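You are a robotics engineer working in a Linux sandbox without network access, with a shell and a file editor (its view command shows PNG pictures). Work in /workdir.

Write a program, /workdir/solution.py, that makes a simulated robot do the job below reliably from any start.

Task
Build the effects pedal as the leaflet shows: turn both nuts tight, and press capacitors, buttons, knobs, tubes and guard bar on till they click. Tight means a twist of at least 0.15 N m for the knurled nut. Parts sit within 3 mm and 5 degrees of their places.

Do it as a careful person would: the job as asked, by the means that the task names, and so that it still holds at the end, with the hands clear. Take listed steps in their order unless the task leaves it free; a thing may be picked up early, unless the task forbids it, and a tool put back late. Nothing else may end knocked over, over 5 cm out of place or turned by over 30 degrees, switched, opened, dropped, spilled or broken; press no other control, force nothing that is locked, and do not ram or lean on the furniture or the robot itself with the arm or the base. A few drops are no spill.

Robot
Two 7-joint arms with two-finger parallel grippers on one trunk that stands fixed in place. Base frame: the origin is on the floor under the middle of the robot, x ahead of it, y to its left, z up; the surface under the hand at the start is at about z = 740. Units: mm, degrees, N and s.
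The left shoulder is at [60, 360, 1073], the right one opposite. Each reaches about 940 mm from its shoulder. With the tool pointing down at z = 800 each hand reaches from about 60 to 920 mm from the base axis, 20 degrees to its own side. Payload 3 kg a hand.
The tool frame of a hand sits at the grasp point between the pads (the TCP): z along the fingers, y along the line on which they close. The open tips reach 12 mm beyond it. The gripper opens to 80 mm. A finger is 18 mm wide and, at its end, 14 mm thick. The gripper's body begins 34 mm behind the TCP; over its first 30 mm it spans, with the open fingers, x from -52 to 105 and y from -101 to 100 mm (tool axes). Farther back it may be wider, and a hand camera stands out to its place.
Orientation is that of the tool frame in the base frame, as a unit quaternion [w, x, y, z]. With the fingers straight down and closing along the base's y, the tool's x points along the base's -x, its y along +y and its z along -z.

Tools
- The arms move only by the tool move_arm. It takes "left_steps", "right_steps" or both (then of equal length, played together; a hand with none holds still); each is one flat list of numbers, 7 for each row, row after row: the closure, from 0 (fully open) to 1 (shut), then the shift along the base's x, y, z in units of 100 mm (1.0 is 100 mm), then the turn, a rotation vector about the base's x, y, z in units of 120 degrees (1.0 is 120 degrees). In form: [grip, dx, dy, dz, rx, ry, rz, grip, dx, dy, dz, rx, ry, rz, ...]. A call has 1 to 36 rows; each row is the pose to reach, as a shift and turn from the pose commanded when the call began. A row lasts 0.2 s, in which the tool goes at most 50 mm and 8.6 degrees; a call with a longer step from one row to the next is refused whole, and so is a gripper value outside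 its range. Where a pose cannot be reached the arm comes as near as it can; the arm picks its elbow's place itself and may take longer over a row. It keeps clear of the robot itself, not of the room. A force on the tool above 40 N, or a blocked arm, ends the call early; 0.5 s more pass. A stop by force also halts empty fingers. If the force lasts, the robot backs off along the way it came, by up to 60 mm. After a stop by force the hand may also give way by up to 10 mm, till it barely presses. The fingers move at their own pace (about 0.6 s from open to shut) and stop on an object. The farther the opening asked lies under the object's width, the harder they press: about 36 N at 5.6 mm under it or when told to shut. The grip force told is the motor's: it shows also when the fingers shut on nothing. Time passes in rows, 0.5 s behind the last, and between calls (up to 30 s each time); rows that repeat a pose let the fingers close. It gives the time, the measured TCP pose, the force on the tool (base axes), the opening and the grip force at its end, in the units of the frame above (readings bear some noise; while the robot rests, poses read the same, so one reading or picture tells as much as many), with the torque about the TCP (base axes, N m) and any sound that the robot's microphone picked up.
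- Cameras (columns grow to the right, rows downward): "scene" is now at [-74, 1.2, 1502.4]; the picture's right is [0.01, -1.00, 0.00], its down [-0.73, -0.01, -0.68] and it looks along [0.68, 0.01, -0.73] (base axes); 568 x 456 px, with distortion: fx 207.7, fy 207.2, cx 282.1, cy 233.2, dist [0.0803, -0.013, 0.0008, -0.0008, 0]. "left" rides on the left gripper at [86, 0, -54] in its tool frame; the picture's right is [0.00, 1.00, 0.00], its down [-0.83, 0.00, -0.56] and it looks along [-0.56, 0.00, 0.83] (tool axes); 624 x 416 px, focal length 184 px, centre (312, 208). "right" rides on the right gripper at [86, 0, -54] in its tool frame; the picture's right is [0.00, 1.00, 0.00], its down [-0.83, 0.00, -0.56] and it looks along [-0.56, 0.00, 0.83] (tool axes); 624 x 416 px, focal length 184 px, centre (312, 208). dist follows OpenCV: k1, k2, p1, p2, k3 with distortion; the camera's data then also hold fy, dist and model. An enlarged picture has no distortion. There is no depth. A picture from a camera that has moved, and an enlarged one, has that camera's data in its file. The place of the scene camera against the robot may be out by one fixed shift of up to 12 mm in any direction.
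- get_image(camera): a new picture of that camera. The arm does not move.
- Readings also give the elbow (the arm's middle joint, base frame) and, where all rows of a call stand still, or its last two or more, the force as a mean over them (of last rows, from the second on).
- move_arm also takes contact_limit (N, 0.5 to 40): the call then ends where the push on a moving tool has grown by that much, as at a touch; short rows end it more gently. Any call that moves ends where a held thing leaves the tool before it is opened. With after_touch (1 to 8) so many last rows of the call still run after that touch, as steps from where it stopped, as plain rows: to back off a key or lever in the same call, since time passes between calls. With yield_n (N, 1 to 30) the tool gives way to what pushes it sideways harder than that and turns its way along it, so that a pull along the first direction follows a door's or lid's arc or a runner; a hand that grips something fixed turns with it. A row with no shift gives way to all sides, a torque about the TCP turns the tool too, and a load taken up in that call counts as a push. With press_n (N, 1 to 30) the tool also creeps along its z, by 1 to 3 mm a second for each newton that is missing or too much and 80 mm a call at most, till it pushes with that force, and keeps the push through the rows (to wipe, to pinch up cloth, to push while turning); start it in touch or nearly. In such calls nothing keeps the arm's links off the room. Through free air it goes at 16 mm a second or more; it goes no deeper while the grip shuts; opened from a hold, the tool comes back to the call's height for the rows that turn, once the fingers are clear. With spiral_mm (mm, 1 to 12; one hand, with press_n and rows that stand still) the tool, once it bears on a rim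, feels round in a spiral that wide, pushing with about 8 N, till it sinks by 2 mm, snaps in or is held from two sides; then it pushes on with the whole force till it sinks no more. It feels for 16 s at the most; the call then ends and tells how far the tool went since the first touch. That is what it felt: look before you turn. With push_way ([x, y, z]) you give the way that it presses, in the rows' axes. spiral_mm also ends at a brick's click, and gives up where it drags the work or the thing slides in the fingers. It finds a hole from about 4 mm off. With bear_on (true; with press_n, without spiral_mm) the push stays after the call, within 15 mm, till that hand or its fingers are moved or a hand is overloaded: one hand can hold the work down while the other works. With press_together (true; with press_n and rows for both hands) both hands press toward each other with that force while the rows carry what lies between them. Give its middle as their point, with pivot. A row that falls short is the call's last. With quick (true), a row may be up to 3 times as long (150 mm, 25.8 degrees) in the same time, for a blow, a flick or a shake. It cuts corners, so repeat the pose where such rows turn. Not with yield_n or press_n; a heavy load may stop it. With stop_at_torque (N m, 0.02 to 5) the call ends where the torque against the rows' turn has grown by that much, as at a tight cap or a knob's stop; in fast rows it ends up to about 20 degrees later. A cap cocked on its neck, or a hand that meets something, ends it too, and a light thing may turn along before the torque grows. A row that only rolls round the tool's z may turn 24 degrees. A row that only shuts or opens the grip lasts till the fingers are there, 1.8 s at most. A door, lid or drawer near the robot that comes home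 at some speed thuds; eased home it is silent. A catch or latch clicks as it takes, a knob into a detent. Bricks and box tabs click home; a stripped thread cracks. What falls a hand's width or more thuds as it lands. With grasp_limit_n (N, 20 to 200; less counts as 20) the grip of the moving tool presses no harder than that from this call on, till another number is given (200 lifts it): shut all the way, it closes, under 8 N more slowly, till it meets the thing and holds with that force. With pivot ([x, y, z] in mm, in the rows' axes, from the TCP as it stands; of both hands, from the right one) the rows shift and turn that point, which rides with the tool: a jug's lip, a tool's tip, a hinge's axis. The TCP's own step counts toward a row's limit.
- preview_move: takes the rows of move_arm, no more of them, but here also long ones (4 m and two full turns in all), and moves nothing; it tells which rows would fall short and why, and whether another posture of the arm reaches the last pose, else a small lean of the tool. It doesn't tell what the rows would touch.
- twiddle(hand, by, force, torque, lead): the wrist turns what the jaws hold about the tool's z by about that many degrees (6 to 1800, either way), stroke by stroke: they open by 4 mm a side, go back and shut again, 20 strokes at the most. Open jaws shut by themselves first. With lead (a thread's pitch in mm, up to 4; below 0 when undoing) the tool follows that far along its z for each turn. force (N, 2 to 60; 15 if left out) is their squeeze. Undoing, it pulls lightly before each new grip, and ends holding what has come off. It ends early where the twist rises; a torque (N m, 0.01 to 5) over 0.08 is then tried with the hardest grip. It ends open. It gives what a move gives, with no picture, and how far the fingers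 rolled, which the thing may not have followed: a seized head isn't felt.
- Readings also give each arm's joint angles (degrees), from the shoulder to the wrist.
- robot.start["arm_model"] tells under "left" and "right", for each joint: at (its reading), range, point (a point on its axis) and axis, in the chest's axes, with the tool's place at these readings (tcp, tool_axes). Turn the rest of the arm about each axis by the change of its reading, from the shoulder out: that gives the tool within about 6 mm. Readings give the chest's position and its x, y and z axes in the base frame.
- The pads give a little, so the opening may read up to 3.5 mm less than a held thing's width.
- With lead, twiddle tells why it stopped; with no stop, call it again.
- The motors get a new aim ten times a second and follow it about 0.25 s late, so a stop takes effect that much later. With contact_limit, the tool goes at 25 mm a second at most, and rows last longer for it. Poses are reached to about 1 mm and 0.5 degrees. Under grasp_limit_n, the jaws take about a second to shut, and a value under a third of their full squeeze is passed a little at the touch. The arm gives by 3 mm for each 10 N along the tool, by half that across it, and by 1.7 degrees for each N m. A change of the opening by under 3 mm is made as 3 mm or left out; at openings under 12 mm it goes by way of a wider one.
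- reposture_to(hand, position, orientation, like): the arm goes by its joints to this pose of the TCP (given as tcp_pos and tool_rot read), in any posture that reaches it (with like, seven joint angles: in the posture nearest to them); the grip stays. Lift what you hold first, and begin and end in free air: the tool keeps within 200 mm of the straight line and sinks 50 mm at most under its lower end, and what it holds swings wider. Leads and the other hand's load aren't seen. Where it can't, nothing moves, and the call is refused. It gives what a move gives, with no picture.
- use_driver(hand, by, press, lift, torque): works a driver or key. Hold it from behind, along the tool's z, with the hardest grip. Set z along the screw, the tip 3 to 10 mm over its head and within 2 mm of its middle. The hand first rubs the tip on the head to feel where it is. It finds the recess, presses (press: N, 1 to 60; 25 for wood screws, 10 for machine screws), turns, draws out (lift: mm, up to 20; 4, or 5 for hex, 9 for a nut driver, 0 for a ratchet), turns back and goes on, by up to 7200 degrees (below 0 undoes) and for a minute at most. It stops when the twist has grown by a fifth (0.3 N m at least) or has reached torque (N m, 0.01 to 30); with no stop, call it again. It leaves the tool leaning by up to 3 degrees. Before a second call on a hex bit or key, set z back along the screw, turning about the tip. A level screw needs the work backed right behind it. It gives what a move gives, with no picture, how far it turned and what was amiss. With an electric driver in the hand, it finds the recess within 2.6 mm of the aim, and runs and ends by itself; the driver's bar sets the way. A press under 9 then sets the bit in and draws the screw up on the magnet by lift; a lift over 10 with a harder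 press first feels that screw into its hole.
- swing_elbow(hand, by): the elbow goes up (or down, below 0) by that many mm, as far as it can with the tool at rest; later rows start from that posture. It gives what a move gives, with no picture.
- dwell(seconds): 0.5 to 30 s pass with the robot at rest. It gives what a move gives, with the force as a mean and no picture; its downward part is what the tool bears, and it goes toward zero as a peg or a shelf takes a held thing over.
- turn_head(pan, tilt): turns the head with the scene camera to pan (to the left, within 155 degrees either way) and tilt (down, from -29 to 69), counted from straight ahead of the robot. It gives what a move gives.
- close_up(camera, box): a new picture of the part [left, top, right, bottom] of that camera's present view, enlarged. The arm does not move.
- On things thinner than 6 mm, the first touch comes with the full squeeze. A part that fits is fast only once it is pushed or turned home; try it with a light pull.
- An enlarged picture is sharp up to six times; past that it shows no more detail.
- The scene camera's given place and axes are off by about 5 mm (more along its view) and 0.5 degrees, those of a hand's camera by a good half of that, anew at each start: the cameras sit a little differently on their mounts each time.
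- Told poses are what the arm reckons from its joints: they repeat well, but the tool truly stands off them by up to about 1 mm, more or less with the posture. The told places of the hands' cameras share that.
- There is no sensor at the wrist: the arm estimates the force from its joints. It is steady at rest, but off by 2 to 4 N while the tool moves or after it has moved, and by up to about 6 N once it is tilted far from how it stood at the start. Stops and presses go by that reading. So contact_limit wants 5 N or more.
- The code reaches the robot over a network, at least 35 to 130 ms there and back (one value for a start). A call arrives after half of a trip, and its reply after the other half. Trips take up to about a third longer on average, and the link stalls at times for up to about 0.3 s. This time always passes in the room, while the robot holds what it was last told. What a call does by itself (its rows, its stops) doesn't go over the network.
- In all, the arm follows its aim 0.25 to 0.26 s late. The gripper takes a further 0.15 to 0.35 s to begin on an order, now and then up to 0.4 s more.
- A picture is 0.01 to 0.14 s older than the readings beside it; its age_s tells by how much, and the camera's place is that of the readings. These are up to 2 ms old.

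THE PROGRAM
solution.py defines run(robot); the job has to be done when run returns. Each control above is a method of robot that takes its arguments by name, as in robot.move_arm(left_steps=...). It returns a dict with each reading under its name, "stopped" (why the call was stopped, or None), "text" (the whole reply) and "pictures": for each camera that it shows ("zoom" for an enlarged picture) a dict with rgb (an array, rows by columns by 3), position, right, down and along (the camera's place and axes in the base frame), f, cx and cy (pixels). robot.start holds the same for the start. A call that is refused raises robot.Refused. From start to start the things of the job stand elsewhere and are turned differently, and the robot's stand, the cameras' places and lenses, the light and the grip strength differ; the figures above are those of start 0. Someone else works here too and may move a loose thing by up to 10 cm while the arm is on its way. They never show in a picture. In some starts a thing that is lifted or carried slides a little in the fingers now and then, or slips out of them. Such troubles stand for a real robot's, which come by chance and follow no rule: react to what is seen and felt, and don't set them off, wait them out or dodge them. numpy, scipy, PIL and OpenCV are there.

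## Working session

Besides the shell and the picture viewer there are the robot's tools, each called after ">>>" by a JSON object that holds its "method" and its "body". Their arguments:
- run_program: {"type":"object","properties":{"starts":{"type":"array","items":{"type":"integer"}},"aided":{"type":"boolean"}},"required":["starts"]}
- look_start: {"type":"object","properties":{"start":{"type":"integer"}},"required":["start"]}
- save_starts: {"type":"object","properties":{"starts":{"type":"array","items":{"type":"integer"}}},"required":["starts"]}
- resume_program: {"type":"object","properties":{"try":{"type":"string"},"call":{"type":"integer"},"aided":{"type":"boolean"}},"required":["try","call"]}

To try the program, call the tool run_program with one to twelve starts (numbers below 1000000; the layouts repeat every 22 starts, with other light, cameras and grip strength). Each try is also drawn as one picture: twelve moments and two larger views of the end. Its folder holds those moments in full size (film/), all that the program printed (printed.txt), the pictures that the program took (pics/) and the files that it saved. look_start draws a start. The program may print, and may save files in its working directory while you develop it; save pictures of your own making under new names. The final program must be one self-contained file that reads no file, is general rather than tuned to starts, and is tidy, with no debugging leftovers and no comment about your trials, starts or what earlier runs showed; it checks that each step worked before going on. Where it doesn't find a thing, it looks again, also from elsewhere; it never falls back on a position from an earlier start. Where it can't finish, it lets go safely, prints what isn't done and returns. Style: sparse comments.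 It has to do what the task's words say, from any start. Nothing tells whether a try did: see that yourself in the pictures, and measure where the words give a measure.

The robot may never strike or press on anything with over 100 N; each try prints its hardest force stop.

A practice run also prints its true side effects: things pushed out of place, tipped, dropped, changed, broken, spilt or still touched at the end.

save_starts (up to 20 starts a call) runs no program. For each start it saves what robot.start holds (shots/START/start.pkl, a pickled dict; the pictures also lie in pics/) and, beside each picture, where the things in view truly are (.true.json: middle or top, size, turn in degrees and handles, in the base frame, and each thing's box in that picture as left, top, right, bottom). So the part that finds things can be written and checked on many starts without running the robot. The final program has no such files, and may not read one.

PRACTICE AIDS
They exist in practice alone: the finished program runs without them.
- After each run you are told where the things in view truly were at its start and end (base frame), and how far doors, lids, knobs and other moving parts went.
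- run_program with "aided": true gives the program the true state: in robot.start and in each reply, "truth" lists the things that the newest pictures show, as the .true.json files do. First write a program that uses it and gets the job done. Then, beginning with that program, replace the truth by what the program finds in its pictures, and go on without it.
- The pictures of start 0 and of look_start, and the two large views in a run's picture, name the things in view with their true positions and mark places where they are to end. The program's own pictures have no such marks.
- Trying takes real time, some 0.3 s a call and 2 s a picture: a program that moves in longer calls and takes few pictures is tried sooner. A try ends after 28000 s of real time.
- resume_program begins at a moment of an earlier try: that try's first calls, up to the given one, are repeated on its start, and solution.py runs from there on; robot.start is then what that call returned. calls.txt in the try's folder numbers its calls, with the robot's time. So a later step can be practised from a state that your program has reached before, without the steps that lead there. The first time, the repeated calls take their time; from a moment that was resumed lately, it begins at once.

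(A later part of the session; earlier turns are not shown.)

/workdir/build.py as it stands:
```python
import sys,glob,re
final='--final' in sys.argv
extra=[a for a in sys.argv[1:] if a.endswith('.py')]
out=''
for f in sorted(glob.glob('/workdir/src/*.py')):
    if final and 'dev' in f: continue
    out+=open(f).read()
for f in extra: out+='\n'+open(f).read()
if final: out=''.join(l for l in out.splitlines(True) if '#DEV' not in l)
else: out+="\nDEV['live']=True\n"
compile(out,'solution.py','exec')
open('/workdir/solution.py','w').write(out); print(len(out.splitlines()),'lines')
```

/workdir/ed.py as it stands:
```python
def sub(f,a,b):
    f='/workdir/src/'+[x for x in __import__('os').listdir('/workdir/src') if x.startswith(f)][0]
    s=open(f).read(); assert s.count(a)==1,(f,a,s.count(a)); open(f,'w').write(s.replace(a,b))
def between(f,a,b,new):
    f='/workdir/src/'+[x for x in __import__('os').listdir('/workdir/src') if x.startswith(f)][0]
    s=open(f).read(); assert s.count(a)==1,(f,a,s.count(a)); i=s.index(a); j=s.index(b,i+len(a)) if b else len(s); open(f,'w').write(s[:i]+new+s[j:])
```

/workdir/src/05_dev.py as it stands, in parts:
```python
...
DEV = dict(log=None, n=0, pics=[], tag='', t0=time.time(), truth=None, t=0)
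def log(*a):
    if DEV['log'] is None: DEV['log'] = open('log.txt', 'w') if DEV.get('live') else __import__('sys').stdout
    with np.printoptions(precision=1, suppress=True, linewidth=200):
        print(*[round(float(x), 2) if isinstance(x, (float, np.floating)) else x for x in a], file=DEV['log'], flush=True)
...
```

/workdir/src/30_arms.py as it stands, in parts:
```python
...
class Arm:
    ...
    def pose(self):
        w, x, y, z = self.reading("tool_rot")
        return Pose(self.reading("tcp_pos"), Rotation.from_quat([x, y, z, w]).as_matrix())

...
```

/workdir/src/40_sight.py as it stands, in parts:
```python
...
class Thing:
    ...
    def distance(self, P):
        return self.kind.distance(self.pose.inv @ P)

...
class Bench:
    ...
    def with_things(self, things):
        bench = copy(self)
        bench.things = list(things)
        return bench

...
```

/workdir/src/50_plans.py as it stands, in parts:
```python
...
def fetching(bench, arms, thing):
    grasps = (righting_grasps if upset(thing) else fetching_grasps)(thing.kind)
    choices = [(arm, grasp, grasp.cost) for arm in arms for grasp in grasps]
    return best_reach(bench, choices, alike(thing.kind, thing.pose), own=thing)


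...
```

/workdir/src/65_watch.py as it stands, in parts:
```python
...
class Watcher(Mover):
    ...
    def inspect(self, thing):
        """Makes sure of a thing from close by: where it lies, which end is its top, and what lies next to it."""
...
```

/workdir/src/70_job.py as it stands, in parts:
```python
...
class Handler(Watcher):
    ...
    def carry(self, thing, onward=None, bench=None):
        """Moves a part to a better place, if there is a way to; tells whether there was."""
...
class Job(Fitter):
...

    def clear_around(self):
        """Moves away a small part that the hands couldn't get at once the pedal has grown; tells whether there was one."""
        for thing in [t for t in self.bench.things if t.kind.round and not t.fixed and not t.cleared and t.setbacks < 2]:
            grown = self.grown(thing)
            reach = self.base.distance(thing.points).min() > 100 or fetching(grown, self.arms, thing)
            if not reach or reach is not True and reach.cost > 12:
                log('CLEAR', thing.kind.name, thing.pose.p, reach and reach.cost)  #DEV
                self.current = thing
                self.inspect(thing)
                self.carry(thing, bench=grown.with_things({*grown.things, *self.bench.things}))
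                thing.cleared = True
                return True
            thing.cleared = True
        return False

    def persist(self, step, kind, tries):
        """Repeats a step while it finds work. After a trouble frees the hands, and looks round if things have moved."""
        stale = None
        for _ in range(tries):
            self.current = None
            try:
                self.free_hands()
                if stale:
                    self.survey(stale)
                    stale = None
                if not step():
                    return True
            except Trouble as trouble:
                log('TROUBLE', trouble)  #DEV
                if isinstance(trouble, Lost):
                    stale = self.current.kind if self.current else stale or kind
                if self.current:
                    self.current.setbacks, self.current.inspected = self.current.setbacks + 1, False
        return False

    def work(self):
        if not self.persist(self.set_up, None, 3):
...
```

>>> {"method": "run_program", "body": {"starts": [0,1,2,3,4,5,6,7,8,9,10,11], "aided": true}}

```text
start 0: the program crashed; ended at 38 s after 26 calls; force stops 0; side effects: none; picture: runs/017_start0/film.png
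truly, at the start (base frame, mm): circuit board middle [557.0, 211.0, 777.0], turned 63.0 degrees; transformer middle [524.0, -37.0, 761.0], turned 139.0 degrees; pedal cover middle [690.0, 185.0, 772.0], turned -90.0 degrees; blue capacitor middle [772.0, -10.0, 756.0], turned 145.0 degrees; blue capacitor middle [723.0, 53.0, 756.0], turned 123.0 degrees; knurled nut middle [533.0, -301.0, 754.0], turned 96.0 degrees; knurled nut middle [477.0, -332.0, 754.0], turned -31.0 degrees; foot button middle [755.0, -173.0, 756.0], turned 64.0 degrees; foot button middle [672.0, -335.0, 756.0], turned 96.0 degrees; cream knob middle [481.0, -246.0, 757.0], turned -93.0 degrees; yellow knob middle [792.0, -274.0, 757.0], turned -60.0 degrees; teal knob middle [829.0, -319.0, 749.0], turned -103.0 degrees; amplifier tube middle [483.0, -104.0, 759.0], turned -49.0 degrees; amplifier tube middle [705.0, -274.0, 759.0], turned 110.0 degrees; guard bar middle [740.0, -290.0, 783.0], turned -90.0 degrees; pedal base middle [655.0, -60.0, 783.0], turned -90.0 degrees
truly, at the end (base frame, mm): circuit board middle [557.0, 211.0, 777.0], turned 63.0 degrees; transformer middle [524.0, -37.0, 761.0], turned 139.0 degrees; pedal cover middle [690.0, 185.0, 772.0], turned -90.0 degrees; blue capacitor middle [772.0, -10.0, 756.0], turned 145.0 degrees; blue capacitor middle [723.0, 53.0, 756.0], turned 123.0 degrees; knurled nut middle [533.0, -301.0, 754.0], turned 96.0 degrees; knurled nut middle [477.0, -332.0, 754.0], turned -31.0 degrees; foot button middle [755.0, -173.0, 756.0], turned 64.0 degrees; foot button middle [672.0, -335.0, 756.0], turned 96.0 degrees; cream knob middle [481.0, -246.0, 757.0], turned -93.0 degrees; yellow knob middle [792.0, -274.0, 757.0],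 turned -60.0 degrees; teal knob middle [829.0, -319.0, 749.0], turned -103.0 degrees; amplifier tube middle [483.0, -104.0, 759.0], turned -49.0 degrees; amplifier tube middle [705.0, -274.0, 759.0], turned 110.0 degrees; guard bar middle [740.0, -290.0, 783.0], turned -90.0 degrees; pedal base middle [655.0, -60.0, 783.0], turned -90.0 degrees
Traceback (most recent call last):
  File "solution.py", line 2383, in run
    job.work()
    ~~~~~~~~^^
  File "solution.py", line 2370, in work
    self.persist(self.clear_around, kind, 10)
    ~~~~~~~~~~~~^^^^^^^^^^^^^^^^^^^^^^^^^^^^^
  File "solution.py", line 2354, in persist
    if not step():
           ~~~~^^
  File "solution.py", line 2334, in clear_around
    if not reach or reach is not True and reach.cost > 12:
                                          ^^^^^^^^^^
AttributeError: 'numpy.bool' object has no attribute 'cost'

start 1: the program crashed; ended at 37 s after 26 calls; force stops 0; side effects: none; picture: runs/017_start1/film.png
truly, at the start (base frame, mm): circuit board middle [500.0, 285.0, 778.0], turned -90.0 degrees; transformer middle [507.0, 155.0, 761.0], turned 94.0 degrees; pedal cover middle [632.0, 333.0, 772.0], turned -7.0 degrees; blue capacitor middle [417.0, -181.0, 756.0], turned 68.0 degrees; blue capacitor middle [441.0, 296.0, 756.0], turned 77.0 degrees; knurled nut middle [477.0, -161.0, 754.0], turned 165.0 degrees; knurled nut middle [484.0, -70.0, 754.0], turned -158.0 degrees; foot button middle [398.0, -57.0, 751.0], turned -92.0 degrees; foot button middle [717.0, -59.0, 756.0], turned -133.0 degrees; cream knob middle [707.0, 85.0, 757.0], turned 130.0 degrees; yellow knob middle [627.0, -204.0, 757.0], turned -153.0 degrees; teal knob middle [627.0, -62.0, 757.0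], turned -177.0 degrees; amplifier tube middle [511.0, 81.0, 759.0], turned -154.0 degrees; amplifier tube middle [741.0, -114.0, 759.0], turned 153.0 degrees; guard bar middle [690.0, -190.0, 783.0], turned -90.0 degrees; pedal base middle [605.0, 40.0, 783.0], turned -90.0 degrees
truly, at the end (base frame, mm): circuit board middle [500.0, 285.0, 778.0], turned -90.0 degrees; transformer middle [507.0, 155.0, 761.0], turned 94.0 degrees; pedal cover middle [632.0, 333.0, 772.0], turned -7.0 degrees; blue capacitor middle [417.0, -181.0, 756.0], turned 68.0 degrees; blue capacitor middle [441.0, 296.0, 756.0], turned 77.0 degrees; knurled nut middle [477.0, -161.0, 754.0], turned 165.0 degrees; knurled nut middle [484.0, -70.0, 754.0], turned -158.0 degrees; foot button middle [398.0, -57.0, 751.0], turned -92.0 degrees; foot button middle [717.0, -59.0, 756.0], turned -133.0 degrees; cream knob middle [707.0, 85.0, 757.0], turned 130.0 degrees; yellow knob middle [627.0, -204.0, 757.0], turned -153.0 degrees; teal knob middle [627.0, -62.0, 757.0], turned -177.0 degrees; amplifier tube middle [511.0, 81.0, 759.0], turned -154.0 degrees; amplifier tube middle [741.0, -114.0, 759.0], turned 153.0 degrees; guard bar middle [690.0, -190.0, 783.0], turned -90.0 degrees; pedal base middle [605.0, 40.0, 783.0], turned -90.0 degrees
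Traceback (most recent call last):
  File "solution.py", line 2383, in run
    job.work()
    ~~~~~~~~^^
  File "solution.py", line 2370, in work
    self.persist(self.clear_around, kind, 10)
    ~~~~~~~~~~~~^^^^^^^^^^^^^^^^^^^^^^^^^^^^^
  File "solution.py", line 2354, in persist
    if not step():
           ~~~~^^
  File "solution.py", line 2334, in clear_around
    if not reach or reach is not True and reach.cost > 12:
                                          ^^^^^^^^^^
AttributeError: 'numpy.bool' object has no attribute 'cost'

start 2: the program crashed; ended at 37 s after 26 calls; force stops 0; side effects: none; picture: runs/017_start2/film.png
truly, at the start (base frame, mm): circuit board middle [470.0, 158.0, 777.0], turned 146.0 degrees; transformer middle [602.0, 65.0, 761.0], turned -80.0 degrees; pedal cover middle [640.0, 185.0, 772.0], turned -90.0 degrees; blue capacitor middle [643.0, -300.0, 756.0], turned -68.0 degrees; blue capacitor middle [730.0, 77.0, 756.0], turned 22.0 degrees; knurled nut middle [569.0, -246.0, 754.0], turned -115.0 degrees; knurled nut middle [575.0, -301.0, 754.0], turned 31.0 degrees; foot button middle [444.0, -123.0, 756.0], turned -98.0 degrees; foot button middle [404.0, -173.0, 752.0], turned -9.0 degrees; cream knob middle [735.0, -142.0, 757.0], turned 66.0 degrees; yellow knob middle [436.0, -256.0, 757.0], turned 78.0 degrees; teal knob middle [659.0, -178.0, 757.0], turned 74.0 degrees; amplifier tube middle [456.0, -29.0, 759.0], turned -164.0 degrees; amplifier tube middle [705.0, -62.0, 759.0], turned 136.0 degrees; guard bar middle [690.0, -290.0, 783.0], turned -90.0 degrees; pedal base middle [605.0, -60.0, 783.0], turned -90.0 degrees
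truly, at the end (base frame, mm): circuit board middle [470.0, 158.0, 777.0], turned 146.0 degrees; transformer middle [602.0, 65.0, 761.0], turned -80.0 degrees; pedal cover middle [640.0, 185.0, 772.0], turned -90.0 degrees; blue capacitor middle [643.0, -300.0, 756.0], turned -68.0 degrees; blue capacitor middle [730.0, 77.0, 756.0], turned 22.0 degrees; knurled nut middle [569.0, -246.0, 754.0], turned -115.0 degrees; knurled nut middle [575.0, -301.0, 754.0], turned 31.0 degrees; foot button middle [444.0, -123.0, 756.0], turned -98.0 degrees; foot button middle [404.0, -173.0, 752.0], turned -9.0 degrees; cream knob middle [735.0, -142.0, 757.0], turned 66.0 degrees; yellow knob middle [436.0, -256.0, 757.0], turned 78.0 degrees; teal knob middle [659.0, -178.0, 757.0], turned 74.0 degrees; amplifier tube middle [456.0, -29.0, 759.0], turned -164.0 degrees; amplifier tube middle [705.0, -62.0, 759.0], turned 136.0 degrees; guard bar middle [690.0, -290.0, 783.0], turned -90.0 degrees; pedal base middle [605.0, -60.0, 783.0], turned -90.0 degrees
Traceback (most recent call last):
  File "solution.py", line 2383, in run
    job.work()
    ~~~~~~~~^^
  File "solution.py", line 2370, in work
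    self.persist(self.clear_around, kind, 10)
    ~~~~~~~~~~~~^^^^^^^^^^^^^^^^^^^^^^^^^^^^^
  File "solution.py", line 2354, in persist
    if not step():
           ~~~~^^
  File "solution.py", line 2334, in clear_around
    if not reach or reach is not True and reach.cost > 12:
                                          ^^^^^^^^^^
AttributeError: 'numpy.bool' object has no attribute 'cost'

start 3: the program crashed; ended at 37 s after 26 calls; force stops 0; side effects: none; picture: runs/017_start3/film.png
truly, at the start (base frame, mm): circuit board middle [483.0, 278.0, 774.0], turned 28.0 degrees; transformer middle [527.0, -116.0, 761.0], turned -136.0 degrees; pedal cover middle [654.0, 310.0, 772.0], turned -80.0 degrees; blue capacitor middle [429.0, -64.0, 756.0], turned 17.0 degrees; blue capacitor middle [513.0, 5.0, 756.0], turned -18.0 degrees; knurled nut middle [472.0, -3.0, 754.0], turned 162.0 degrees; knurled nut middle [694.0, 11.0, 754.0], turned -173.0 degrees; foot button middle [453.0, -164.0, 756.0], turned -82.0 degrees; foot button middle [595.0, -123.0, 756.0], turned -28.0 degrees; cream knob middle [394.0, -182.0, 749.0], turned -93.0 degrees; yellow knob middle [424.0, -107.0, 757.0], turned -168.0 degrees; teal knob middle [730.0, -236.0, 757.0], turned -109.0 degrees; amplifier tube middle [405.0, -310.0, 750.0], turned -163.0 degrees; amplifier tube middle [741.0, -72.0, 759.0], turned 37.0 degrees; guard bar middle [690.0, -190.0, 783.0], turned -90.0 degrees; pedal base middle [605.0, 40.0, 783.0], turned -90.0 degrees
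truly, at the end (base frame, mm): circuit board middle [483.0, 278.0, 774.0], turned 28.0 degrees; transformer middle [527.0, -116.0, 761.0], turned -136.0 degrees; pedal cover middle [654.0, 310.0, 772.0], turned -80.0 degrees; blue capacitor middle [429.0, -64.0, 756.0], turned 17.0 degrees; blue capacitor middle [513.0, 5.0, 756.0], turned -18.0 degrees; knurled nut middle [472.0, -3.0, 754.0], turned 162.0 degrees; knurled nut middle [694.0, 11.0, 754.0], turned -173.0 degrees; foot button middle [453.0, -164.0, 756.0], turned -82.0 degrees; foot button middle [595.0, -123.0, 756.0], turned -28.0 degrees; cream knob middle [394.0, -182.0, 749.0], turned -93.0 degrees; yellow knob middle [424.0, -107.0, 757.0], turned -168.0 degrees; teal knob middle [730.0, -236.0, 757.0], turned -109.0 degrees; amplifier tube middle [405.0, -310.0, 750.0], turned -163.0 degrees; amplifier tube middle [741.0, -72.0, 759.0], turned 37.0 degrees; guard bar middle [690.0, -190.0, 783.0], turned -90.0 degrees; pedal base middle [605.0, 40.0, 783.0], turned -90.0 degrees
Traceback (most recent call last):
  File "solution.py", line 2383, in run
    job.work()
    ~~~~~~~~^^
  File "solution.py", line 2370, in work
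    self.persist(self.clear_around, kind, 10)
    ~~~~~~~~~~~~^^^^^^^^^^^^^^^^^^^^^^^^^^^^^
  File "solution.py", line 2354, in persist
    if not step():
           ~~~~^^
  File "solution.py", line 2334, in clear_around
    if not reach or reach is not True and reach.cost > 12:
                                          ^^^^^^^^^^
AttributeError: 'numpy.bool' object has no attribute 'cost'

start 4: the program crashed; ended at 38 s after 26 calls; force stops 0; side effects: none; picture: runs/017_start4/film.png
truly, at the start (base frame, mm): circuit board middle [466.0, 191.0, 775.0], turned 130.0 degrees; transformer middle [681.0, -186.0, 761.0], turned 62.0 degrees; pedal cover middle [643.0, 223.0, 772.0], turned 26.0 degrees; blue capacitor middle [422.0, -326.0, 756.0], turned -51.0 degrees; blue capacitor middle [435.0, -182.0, 756.0], turned -94.0 degrees; knurled nut middle [731.0, -70.0, 754.0], turned -23.0 degrees; knurled nut middle [605.0, -236.0, 754.0], turned -30.0 degrees; foot button middle [511.0, -248.0, 756.0], turned -157.0 degrees; foot button middle [630.0, -313.0, 756.0], turned 33.0 degrees; cream knob middle [430.0, -265.0, 757.0], turned -33.0 degrees; yellow knob middle [520.0, -45.0, 757.0], turned 82.0 degrees; teal knob middle [528.0, -173.0, 757.0], turned 83.0 degrees; amplifier tube middle [422.0, -130.0, 759.0], turned 82.0 degrees; amplifier tube middle [486.0, -134.0, 759.0], turned 19.0 degrees; guard bar middle [690.0, -290.0, 783.0], turned -90.0 degrees; pedal base middle [605.0, -60.0, 783.0], turned -90.0 degrees
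truly, at the end (base frame, mm): circuit board middle [466.0, 191.0, 775.0], turned 130.0 degrees; transformer middle [681.0, -186.0, 761.0], turned 62.0 degrees; pedal cover middle [643.0, 223.0, 772.0], turned 26.0 degrees; blue capacitor middle [422.0, -326.0, 756.0], turned -51.0 degrees; blue capacitor middle [435.0, -182.0, 756.0], turned -94.0 degrees; knurled nut middle [731.0, -70.0, 754.0], turned -23.0 degrees; knurled nut middle [605.0, -236.0, 754.0], turned -30.0 degrees; foot button middle [511.0, -248.0, 756.0], turned -157.0 degrees; foot button middle [630.0, -313.0, 756.0], turned 33.0 degrees; cream knob middle [430.0, -265.0, 757.0], turned -33.0 degrees; yellow knob middle [520.0, -45.0, 757.0], turned 82.0 degrees; teal knob middle [528.0, -173.0, 757.0], turned 83.0 degrees; amplifier tube middle [422.0, -130.0, 759.0], turned 82.0 degrees; amplifier tube middle [486.0, -134.0, 759.0], turned 19.0 degrees; guard bar middle [690.0, -290.0, 783.0], turned -90.0 degrees; pedal base middle [605.0, -60.0, 783.0], turned -90.0 degrees
Traceback (most recent call last):
  File "solution.py", line 2383, in run
    job.work()
    ~~~~~~~~^^
  File "solution.py", line 2370, in work
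    self.persist(self.clear_around, kind, 10)
    ~~~~~~~~~~~~^^^^^^^^^^^^^^^^^^^^^^^^^^^^^
  File "solution.py", line 2354, in persist
    if not step():
           ~~~~^^
  File "solution.py", line 2334, in clear_around
    if not reach or reach is not True and reach.cost > 12:
                                          ^^^^^^^^^^
AttributeError: 'numpy.bool' object has no attribute 'cost'

start 5: the program crashed; ended at 38 s after 26 calls; force stops 0; side effects: none; picture: runs/017_start5/film.png
truly, at the start (base frame, mm): circuit board middle [600.0, 235.0, 778.0], turned -90.0 degrees; transformer middle [767.0, -130.0, 761.0], turned -2.0 degrees; pedal cover middle [740.0, 235.0, 772.0], turned -90.0 degrees; blue capacitor middle [550.0, 26.0, 756.0], turned -59.0 degrees; blue capacitor middle [579.0, 135.0, 756.0], turned -45.0 degrees; knurled nut middle [686.0, 123.0, 754.0], turned -165.0 degrees; knurled nut middle [592.0, -75.0, 754.0], turned -61.0 degrees; foot button middle [835.0, -65.0, 756.0], turned -71.0 degrees; foot button middle [525.0, -80.0, 756.0], turned -178.0 degrees; cream knob middle [625.0, -202.0, 757.0], turned 141.0 degrees; yellow knob middle [755.0, -262.0, 757.0], turned -70.0 degrees; teal knob middle [816.0, 52.0, 757.0], turned -85.0 degrees; amplifier tube middle [581.0, -121.0, 759.0], turned -93.0 degrees; amplifier tube middle [683.0, -174.0, 759.0], turned -43.0 degrees; guard bar middle [790.0, -240.0, 783.0], turned -90.0 degrees; pedal base middle [705.0, -10.0, 783.0], turned -90.0 degrees
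truly, at the end (base frame, mm): circuit board middle [600.0, 235.0, 778.0], turned -90.0 degrees; transformer middle [767.0, -130.0, 761.0], turned -2.0 degrees; pedal cover middle [740.0, 235.0, 772.0], turned -90.0 degrees; blue capacitor middle [550.0, 26.0, 756.0], turned -59.0 degrees; blue capacitor middle [579.0, 135.0, 756.0], turned -45.0 degrees; knurled nut middle [686.0, 123.0, 754.0], turned -165.0 degrees; knurled nut middle [592.0, -75.0, 754.0], turned -61.0 degrees; foot button middle [835.0, -65.0, 756.0], turned -71.0 degrees; foot button middle [525.0, -80.0, 756.0], turned -178.0 degrees; cream knob middle [625.0, -202.0, 757.0], turned 141.0 degrees; yellow knob middle [755.0, -262.0, 757.0], turned -70.0 degrees; teal knob middle [816.0, 52.0, 757.0], turned -85.0 degrees; amplifier tube middle [581.0, -121.0, 759.0], turned -93.0 degrees; amplifier tube middle [683.0, -174.0, 759.0], turned -43.0 degrees; guard bar middle [790.0, -240.0, 783.0], turned -90.0 degrees; pedal base middle [705.0, -10.0, 783.0], turned -90.0 degrees
Traceback (most recent call last):
  File "solution.py", line 2383, in run
    job.work()
    ~~~~~~~~^^
  File "solution.py", line 2370, in work
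    self.persist(self.clear_around, kind, 10)
    ~~~~~~~~~~~~^^^^^^^^^^^^^^^^^^^^^^^^^^^^^
  File "solution.py", line 2354, in persist
    if not step():
           ~~~~^^
  File "solution.py", line 2334, in clear_around
    if not reach or reach is not True and reach.cost > 12:
                                          ^^^^^^^^^^
AttributeError: 'numpy.bool' object has no attribute 'cost'

start 6: the program crashed; ended at 36 s after 26 calls; force stops 0; side effects: none; picture: runs/017_start6/film.png
truly, at the start (base frame, mm): circuit board middle [563.0, 265.0, 777.0], turned -75.0 degrees; transformer middle [468.0, 242.0, 761.0], turned -53.0 degrees; pedal cover middle [743.0, 211.0, 772.0], turned -90.0 degrees; blue capacitor middle [456.0, 140.0, 747.0], turned -180.0 degrees; blue capacitor middle [627.0, 117.0, 756.0], turned 21.0 degrees; knurled nut middle [623.0, 153.0, 754.0], turned 77.0 degrees; knurled nut middle [672.0, -120.0, 754.0], turned 92.0 degrees; foot button middle [754.0, 43.0, 756.0], turned -65.0 degrees; foot button middle [788.0, -201.0, 756.0], turned 151.0 degrees; cream knob middle [504.0, -29.0, 757.0], turned -89.0 degrees; yellow knob middle [443.0, -76.0, 749.0], turned -94.0 degrees; teal knob middle [538.0, 38.0, 757.0], turned -127.0 degrees; amplifier tube middle [483.0, -131.0, 759.0], turned -91.0 degrees; amplifier tube middle [786.0, -132.0, 759.0], turned 122.0 degrees; guard bar middle [740.0, -240.0, 783.0], turned -90.0 degrees; pedal base middle [655.0, -10.0, 783.0], turned -90.0 degrees
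truly, at the end (base frame, mm): circuit board middle [563.0, 265.0, 777.0], turned -75.0 degrees; transformer middle [468.0, 242.0, 761.0], turned -53.0 degrees; pedal cover middle [743.0, 211.0, 772.0], turned -90.0 degrees; blue capacitor middle [456.0, 140.0, 747.0], turned -180.0 degrees; blue capacitor middle [627.0, 117.0, 756.0], turned 21.0 degrees; knurled nut middle [623.0, 153.0, 754.0], turned 77.0 degrees; knurled nut middle [672.0, -120.0, 754.0], turned 92.0 degrees; foot button middle [754.0, 43.0, 756.0], turned -65.0 degrees; foot button middle [788.0, -201.0, 756.0], turned 151.0 degrees; cream knob middle [504.0, -29.0, 757.0], turned -89.0 degrees; yellow knob middle [443.0, -76.0, 749.0], turned -94.0 degrees; teal knob middle [538.0, 38.0, 757.0], turned -127.0 degrees; amplifier tube middle [483.0, -131.0, 759.0], turned -91.0 degrees; amplifier tube middle [786.0, -132.0, 759.0], turned 122.0 degrees; guard bar middle [740.0, -240.0, 783.0], turned -90.0 degrees; pedal base middle [655.0, -10.0, 783.0], turned -90.0 degrees
Traceback (most recent call last):
  File "solution.py", line 2383, in run
    job.work()
    ~~~~~~~~^^
  File "solution.py", line 2370, in work
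    self.persist(self.clear_around, kind, 10)
    ~~~~~~~~~~~~^^^^^^^^^^^^^^^^^^^^^^^^^^^^^
  File "solution.py", line 2354, in persist
    if not step():
           ~~~~^^
  File "solution.py", line 2334, in clear_around
    if not reach or reach is not True and reach.cost > 12:
                                          ^^^^^^^^^^
AttributeError: 'numpy.bool' object has no attribute 'cost'

start 7: the program crashed; ended at 38 s after 26 calls; force stops 0; side effects: none; picture: runs/017_start7/film.png
truly, at the start (base frame, mm): circuit board middle [550.0, 235.0, 778.0], turned -90.0 degrees; transformer middle [593.0, -156.0, 761.0], turned 175.0 degrees; pedal cover middle [701.0, 272.0, 772.0], turned 138.0 degrees; blue capacitor middle [762.0, -76.0, 756.0], turned 156.0 degrees; blue capacitor middle [566.0, 75.0, 756.0], turned 6.0 degrees; knurled nut middle [475.0, -62.0, 754.0], turned 114.0 degrees; knurled nut middle [596.0, -203.0, 754.0], turned 37.0 degrees; foot button middle [488.0, 130.0, 756.0], turned -64.0 degrees; foot button middle [507.0, -142.0, 756.0], turned 54.0 degrees; cream knob middle [442.0, -185.0, 749.0], turned 79.0 degrees; yellow knob middle [445.0, -348.0, 749.0], turned -73.0 degrees; teal knob middle [518.0, -10.0, 757.0], turned 45.0 degrees; amplifier tube middle [668.0, -254.0, 759.0], turned -110.0 degrees; amplifier tube middle [799.0, -277.0, 759.0], turned -1.0 degrees; guard bar middle [740.0, -240.0, 783.0], turned -90.0 degrees; pedal base middle [655.0, -10.0, 783.0], turned -90.0 degrees
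truly, at the end (base frame, mm): circuit board middle [550.0, 235.0, 778.0], turned -90.0 degrees; transformer middle [593.0, -156.0, 761.0], turned 175.0 degrees; pedal cover middle [701.0, 272.0, 772.0], turned 138.0 degrees; blue capacitor middle [762.0, -76.0, 756.0], turned 156.0 degrees; blue capacitor middle [566.0, 75.0, 756.0], turned 6.0 degrees; knurled nut middle [475.0, -62.0, 754.0], turned 114.0 degrees; knurled nut middle [596.0, -203.0, 754.0], turned 37.0 degrees; foot button middle [488.0, 130.0, 756.0], turned -64.0 degrees; foot button middle [507.0, -142.0, 756.0], turned 54.0 degrees; cream knob middle [442.0, -185.0, 749.0], turned 79.0 degrees; yellow knob middle [445.0, -348.0, 749.0], turned -73.0 degrees; teal knob middle [518.0, -10.0, 757.0], turned 45.0 degrees; amplifier tube middle [668.0, -254.0, 759.0], turned -110.0 degrees; amplifier tube middle [799.0, -277.0, 759.0], turned -1.0 degrees; guard bar middle [740.0, -240.0, 783.0], turned -90.0 degrees; pedal base middle [655.0, -10.0, 783.0], turned -90.0 degrees
Traceback (most recent call last):
  File "solution.py", line 2383, in run
    job.work()
    ~~~~~~~~^^
  File "solution.py", line 2370, in work
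    self.persist(self.clear_around, kind, 10)
    ~~~~~~~~~~~~^^^^^^^^^^^^^^^^^^^^^^^^^^^^^
  File "solution.py", line 2354, in persist
    if not step():
           ~~~~^^
  File "solution.py", line 2334, in clear_around
    if not reach or reach is not True and reach.cost > 12:
                                          ^^^^^^^^^^
AttributeError: 'numpy.bool' object has no attribute 'cost'

start 8: the program crashed; ended at 77 s after 50 calls; force stops 0; side effects: none; picture: runs/017_start8/film.png
truly, at the start (base frame, mm): circuit board middle [461.0, 322.0, 775.0], turned 150.0 degrees; transformer middle [539.0, 162.0, 761.0], turned 90.0 degrees; pedal cover middle [640.0, 285.0, 772.0], turned -90.0 degrees; blue capacitor middle [404.0, -278.0, 750.0], turned 175.0 degrees; blue capacitor middle [518.0, 102.0, 756.0], turned 105.0 degrees; knurled nut middle [431.0, -192.0, 754.0], turned 155.0 degrees; knurled nut middle [500.0, -78.0, 754.0], turned -112.0 degrees; foot button middle [482.0, -210.0, 756.0], turned 123.0 degrees; foot button middle [728.0, -75.0, 756.0], turned -35.0 degrees; cream knob middle [745.0, -233.0, 757.0], turned 112.0 degrees; yellow knob middle [607.0, -149.0, 757.0], turned -173.0 degrees; teal knob middle [431.0, 65.0, 757.0], turned 102.0 degrees; amplifier tube middle [638.0, -108.0, 759.0], turned 60.0 degrees; amplifier tube middle [489.0, 59.0, 759.0], turned -124.0 degrees; guard bar middle [690.0, -190.0, 783.0], turned -90.0 degrees; pedal base middle [605.0, 40.0, 783.0], turned -90.0 degrees
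truly, at the end (base frame, mm): circuit board middle [461.0, 322.0, 775.0], turned 150.0 degrees; transformer middle [539.0, 162.0, 761.0], turned 90.0 degrees; pedal cover middle [640.0, 285.0, 772.0], turned -90.0 degrees; blue capacitor middle [404.0, -278.0, 750.0], turned 175.0 degrees; blue capacitor middle [518.0, 102.0, 756.0], turned 105.0 degrees; knurled nut middle [431.0, -192.0, 754.0], turned 155.0 degrees; knurled nut middle [500.0, -78.0, 754.0], turned -112.0 degrees; foot button middle [482.0, -210.0, 756.0], turned 123.0 degrees; foot button middle [728.0, -75.0, 756.0], turned -35.0 degrees; cream knob middle [745.0, -233.0, 757.0], turned 112.0 degrees; yellow knob middle [607.0, -149.0, 757.0], turned -173.0 degrees; teal knob middle [431.0, 65.0, 757.0], turned 102.0 degrees; amplifier tube middle [638.0, -108.0, 759.0], turned 60.0 degrees; amplifier tube middle [489.0, 59.0, 759.0], turned -124.0 degrees; guard bar middle [690.0, -190.0, 783.0], turned -90.0 degrees; pedal base middle [605.0, 40.0, 783.0], turned -90.0 degrees
Traceback (most recent call last):
  File "solution.py", line 2383, in run
    job.work()
    ~~~~~~~~^^
  File "solution.py", line 2370, in work
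    self.persist(self.clear_around, kind, 10)
    ~~~~~~~~~~~~^^^^^^^^^^^^^^^^^^^^^^^^^^^^^
  File "solution.py", line 2354, in persist
    if not step():
           ~~~~^^
  File "solution.py", line 2334, in clear_around
    if not reach or reach is not True and reach.cost > 12:
                                          ^^^^^^^^^^
AttributeError: 'numpy.bool' object has no attribute 'cost'

start 9: the program crashed; ended at 36 s after 26 calls; force stops 0; side effects: none; picture: runs/017_start9/film.png
truly, at the start (base frame, mm): circuit board middle [293.0, 268.0, 770.0], turned 76.0 degrees; transformer middle [421.0, 137.0, 761.0], turned -68.0 degrees; pedal cover middle [496.0, 283.0, 772.0], turned -138.0 degrees; blue capacitor middle [563.0, 70.0, 756.0], turned -12.0 degrees; blue capacitor middle [275.0, 28.0, 756.0], turned 0.0 degrees; knurled nut middle [277.0, -90.0, 754.0], turned 145.0 degrees; knurled nut middle [390.0, -239.0, 754.0], turned -49.0 degrees; foot button middle [283.0, -179.0, 756.0], turned -66.0 degrees; foot button middle [338.0, -91.0, 756.0], turned -107.0 degrees; cream knob middle [584.0, -12.0, 757.0], turned 124.0 degrees; yellow knob middle [269.0, -22.0, 757.0], turned 43.0 degrees; teal knob middle [506.0, -137.0, 757.0], turned -159.0 degrees; amplifier tube middle [549.0, -77.0, 759.0], turned 86.0 degrees; amplifier tube middle [278.0, -296.0, 759.0], turned 84.0 degrees; guard bar middle [540.0, -240.0, 783.0], turned -90.0 degrees; pedal base middle [455.0, -10.0, 783.0], turned -90.0 degrees
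truly, at the end (base frame, mm): circuit board middle [293.0, 268.0, 770.0], turned 76.0 degrees; transformer middle [421.0, 137.0, 761.0], turned -68.0 degrees; pedal cover middle [496.0, 283.0, 772.0], turned -138.0 degrees; blue capacitor middle [563.0, 70.0, 756.0], turned -12.0 degrees; blue capacitor middle [275.0, 28.0, 756.0], turned 0.0 degrees; knurled nut middle [277.0, -90.0, 754.0], turned 145.0 degrees; knurled nut middle [390.0, -239.0, 754.0], turned -49.0 degrees; foot button middle [283.0, -179.0, 756.0], turned -66.0 degrees; foot button middle [338.0, -91.0, 756.0], turned -107.0 degrees; cream knob middle [584.0, -12.0, 757.0], turned 124.0 degrees; yellow knob middle [269.0, -22.0, 757.0], turned 43.0 degrees; teal knob middle [506.0, -137.0, 757.0], turned -159.0 degrees; amplifier tube middle [549.0, -77.0, 759.0], turned 86.0 degrees; amplifier tube middle [278.0, -296.0, 759.0], turned 84.0 degrees; guard bar middle [540.0, -240.0, 783.0], turned -90.0 degrees; teal t-shirt middle [729.0, 482.0, 783.0], its own corners (two of the hem, then the upper outer ends) [[821.0, 492.0, 743.0], [718.0, 467.0, 743.0], [812.0, 594.0, 755.0], [797.0, 423.0, 741.0]], the middle of its top edge [619.0, 514.0, 745.0], 12% lying open
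Traceback (most recent call last):
  File "solution.py", line 2383, in run
    job.work()
    ~~~~~~~~^^
  File "solution.py", line 2370, in work
    self.persist(self.clear_around, kind, 10)
    ~~~~~~~~~~~~^^^^^^^^^^^^^^^^^^^^^^^^^^^^^
  File "solution.py", line 2354, in persist
    if not step():
           ~~~~^^
  File "solution.py", line 2334, in clear_around
    if not reach or reach is not True and reach.cost > 12:
                                          ^^^^^^^^^^
AttributeError: 'numpy.bool' object has no attribute 'cost'

start 10: the program crashed; ended at 37 s after 26 calls; force stops 0; side effects: none; picture: runs/017_start10/film.png
truly, at the start (base frame, mm): circuit board middle [606.0, 185.0, 770.0], turned -63.0 degrees; transformer middle [756.0, 224.0, 761.0], turned -105.0 degrees; pedal cover middle [822.0, 339.0, 772.0], turned -176.0 degrees; blue capacitor middle [658.0, 90.0, 756.0], turned -4.0 degrees; blue capacitor middle [892.0, -90.0, 756.0], turned -31.0 degrees; knurled nut middle [729.0, -54.0, 754.0], turned 161.0 degrees; knurled nut middle [567.0, 51.0, 754.0], turned 19.0 degrees; foot button middle [627.0, -41.0, 756.0], turned 35.0 degrees; foot button middle [622.0, 72.0, 756.0], turned -178.0 degrees; cream knob middle [863.0, 155.0, 757.0], turned 161.0 degrees; yellow knob middle [809.0, -102.0, 757.0], turned 172.0 degrees; teal knob middle [546.0, -109.0, 749.0], turned -75.0 degrees; amplifier tube middle [580.0, -22.0, 759.0], turned 110.0 degrees; amplifier tube middle [659.0, -150.0, 759.0], turned -170.0 degrees; guard bar middle [840.0, -140.0, 783.0], turned -90.0 degrees; pedal base middle [755.0, 90.0, 783.0], turned -90.0 degrees
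truly, at the end (base frame, mm): circuit board middle [606.0, 185.0, 770.0], turned -63.0 degrees; transformer middle [756.0, 224.0, 761.0], turned -105.0 degrees; pedal cover middle [822.0, 339.0, 772.0], turned -176.0 degrees; blue capacitor middle [658.0, 90.0, 756.0], turned -4.0 degrees; blue capacitor middle [892.0, -90.0, 756.0], turned -31.0 degrees; knurled nut middle [729.0, -54.0, 754.0], turned 161.0 degrees; knurled nut middle [567.0, 51.0, 754.0], turned 19.0 degrees; foot button middle [627.0, -41.0, 756.0], turned 35.0 degrees; foot button middle [622.0, 72.0, 756.0], turned -178.0 degrees; cream knob middle [863.0, 155.0, 757.0], turned 161.0 degrees; yellow knob middle [809.0, -102.0, 757.0], turned 172.0 degrees; teal knob middle [546.0, -109.0, 749.0], turned -75.0 degrees; amplifier tube middle [580.0, -22.0, 759.0], turned 110.0 degrees; amplifier tube middle [659.0, -150.0, 759.0], turned -170.0 degrees; guard bar middle [840.0, -140.0, 783.0], turned -90.0 degrees; pedal base middle [755.0, 90.0, 783.0], turned -90.0 degrees
Traceback (most recent call last):
  File "solution.py", line 2383, in run
    job.work()
    ~~~~~~~~^^
  File "solution.py", line 2370, in work
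    self.persist(self.clear_around, kind, 10)
    ~~~~~~~~~~~~^^^^^^^^^^^^^^^^^^^^^^^^^^^^^
  File "solution.py", line 2354, in persist
    if not step():
           ~~~~^^
  File "solution.py", line 2334, in clear_around
    if not reach or reach is not True and reach.cost > 12:
                                          ^^^^^^^^^^
AttributeError: 'numpy.bool' object has no attribute 'cost'

start 11: the program crashed; ended at 41 s after 26 calls; force stops 0; side effects: none; picture: runs/017_start11/film.png
truly, at the start (base frame, mm): circuit board middle [593.0, 115.0, 777.0], turned 98.0 degrees; transformer middle [501.0, -65.0, 758.0], turned 110.0 degrees; pedal cover middle [742.0, 209.0, 772.0], turned 22.0 degrees; blue capacitor middle [581.0, -152.0, 756.0], turned 104.0 degrees; blue capacitor middle [503.0, -318.0, 747.0], turned -178.0 degrees; knurled nut middle [576.0, -289.0, 754.0], turned 35.0 degrees; knurled nut middle [530.0, -270.0, 754.0], turned 18.0 degrees; foot button middle [803.0, 85.0, 756.0], turned 13.0 degrees; foot button middle [543.0, -166.0, 756.0], turned -67.0 degrees; cream knob middle [811.0, -197.0, 757.0], turned -118.0 degrees; yellow knob middle [753.0, -317.0, 757.0], turned -133.0 degrees; teal knob middle [609.0, -7.0, 757.0], turned -118.0 degrees; amplifier tube middle [744.0, -206.0, 759.0], turned 25.0 degrees; amplifier tube middle [602.0, -61.0, 759.0], turned -66.0 degrees; guard bar middle [790.0, -290.0, 783.0], turned -90.0 degrees; pedal base middle [705.0, -60.0, 783.0], turned -90.0 degrees
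truly, at the end (base frame, mm): circuit board middle [593.0, 115.0, 777.0], turned 98.0 degrees; transformer middle [501.0, -65.0, 758.0], turned 110.0 degrees; pedal cover middle [742.0, 209.0, 772.0], turned 22.0 degrees; blue capacitor middle [581.0, -152.0, 756.0], turned 104.0 degrees; blue capacitor middle [503.0, -318.0, 747.0], turned -178.0 degrees; knurled nut middle [576.0, -289.0, 754.0], turned 35.0 degrees; knurled nut middle [530.0, -270.0, 754.0], turned 18.0 degrees; foot button middle [803.0, 85.0, 756.0], turned 13.0 degrees; foot button middle [543.0, -166.0, 756.0], turned -67.0 degrees; cream knob middle [811.0, -197.0, 757.0], turned -118.0 degrees; yellow knob middle [753.0, -317.0, 757.0], turned -133.0 degrees; teal knob middle [609.0, -7.0, 757.0], turned -118.0 degrees; amplifier tube middle [744.0, -206.0, 759.0], turned 25.0 degrees; amplifier tube middle [602.0, -61.0, 759.0], turned -66.0 degrees; guard bar middle [790.0, -290.0, 783.0], turned -90.0 degrees; pedal base middle [705.0, -60.0, 783.0], turned -90.0 degrees
Traceback (most recent call last):
  File "solution.py", line 2383, in run
    job.work()
    ~~~~~~~~^^
  File "solution.py", line 2370, in work
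    self.persist(self.clear_around, kind, 10)
    ~~~~~~~~~~~~^^^^^^^^^^^^^^^^^^^^^^^^^^^^^
  File "solution.py", line 2354, in persist
    if not step():
           ~~~~^^
  File "solution.py", line 2334, in clear_around
    if not reach or reach is not True and reach.cost > 12:
                                          ^^^^^^^^^^
AttributeError: 'numpy.bool' object has no attribute 'cost'
```

```bash
cd /workdir; python - <<'E'
from ed import *
between('70','''    def clear_around(self):''','''    def persist(self''','''    def endangered(self, thing):
        """Whether a small part lies so close to the pedal that the hands couldn't get at it later."""
        if not thing.kind.round or thing.fixed or self.base.distance(thing.points).min() > 100:
            return False
        reach = fetching(self.grown(thing), self.arms, thing)
        return not reach or reach.cost > 12

    def clear_around(self):
        """Moves away one endangered part; tells whether there was one."""
        for thing in [t for t in self.bench.things if not t.cleared and t.setbacks < 2]:
            thing.cleared = not self.endangered(thing)
            if not thing.cleared:
                log('CLEAR', thing.kind.name, thing.pose.p)  #DEV
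                self.current = thing
                self.inspect(thing)
                grown = self.grown(thing)
                self.carry(thing, bench=grown.with_things({*grown.things, *self.bench.things}))
                thing.cleared = True
                return True
        return False

''')
sub('70','''                    self.current.setbacks, self.current.inspected = self.current.setbacks + 1, False
''','''                    self.current.setbacks, self.current.inspected = self.current.setbacks + 1, False
            except (AttributeError, TypeError, ValueError, IndexError, KeyError, NameError, StopIteration, cv2.error):  #DEV
                log('BUG', __import__('traceback').format_exc())  #DEV
''')
E
python build.py; grep -n "def clear_around" -A18 src/70_job.py | tail -8
```

```text
2398 lines
423-                return True
424-        return False
425-
426-    def persist(self, step, kind, tries):
427-        """Repeats a step while it finds work. After a trouble frees the hands, and looks round if things have moved."""
428-        stale = None
429-        for _ in range(tries):
430-            self.current = None
```

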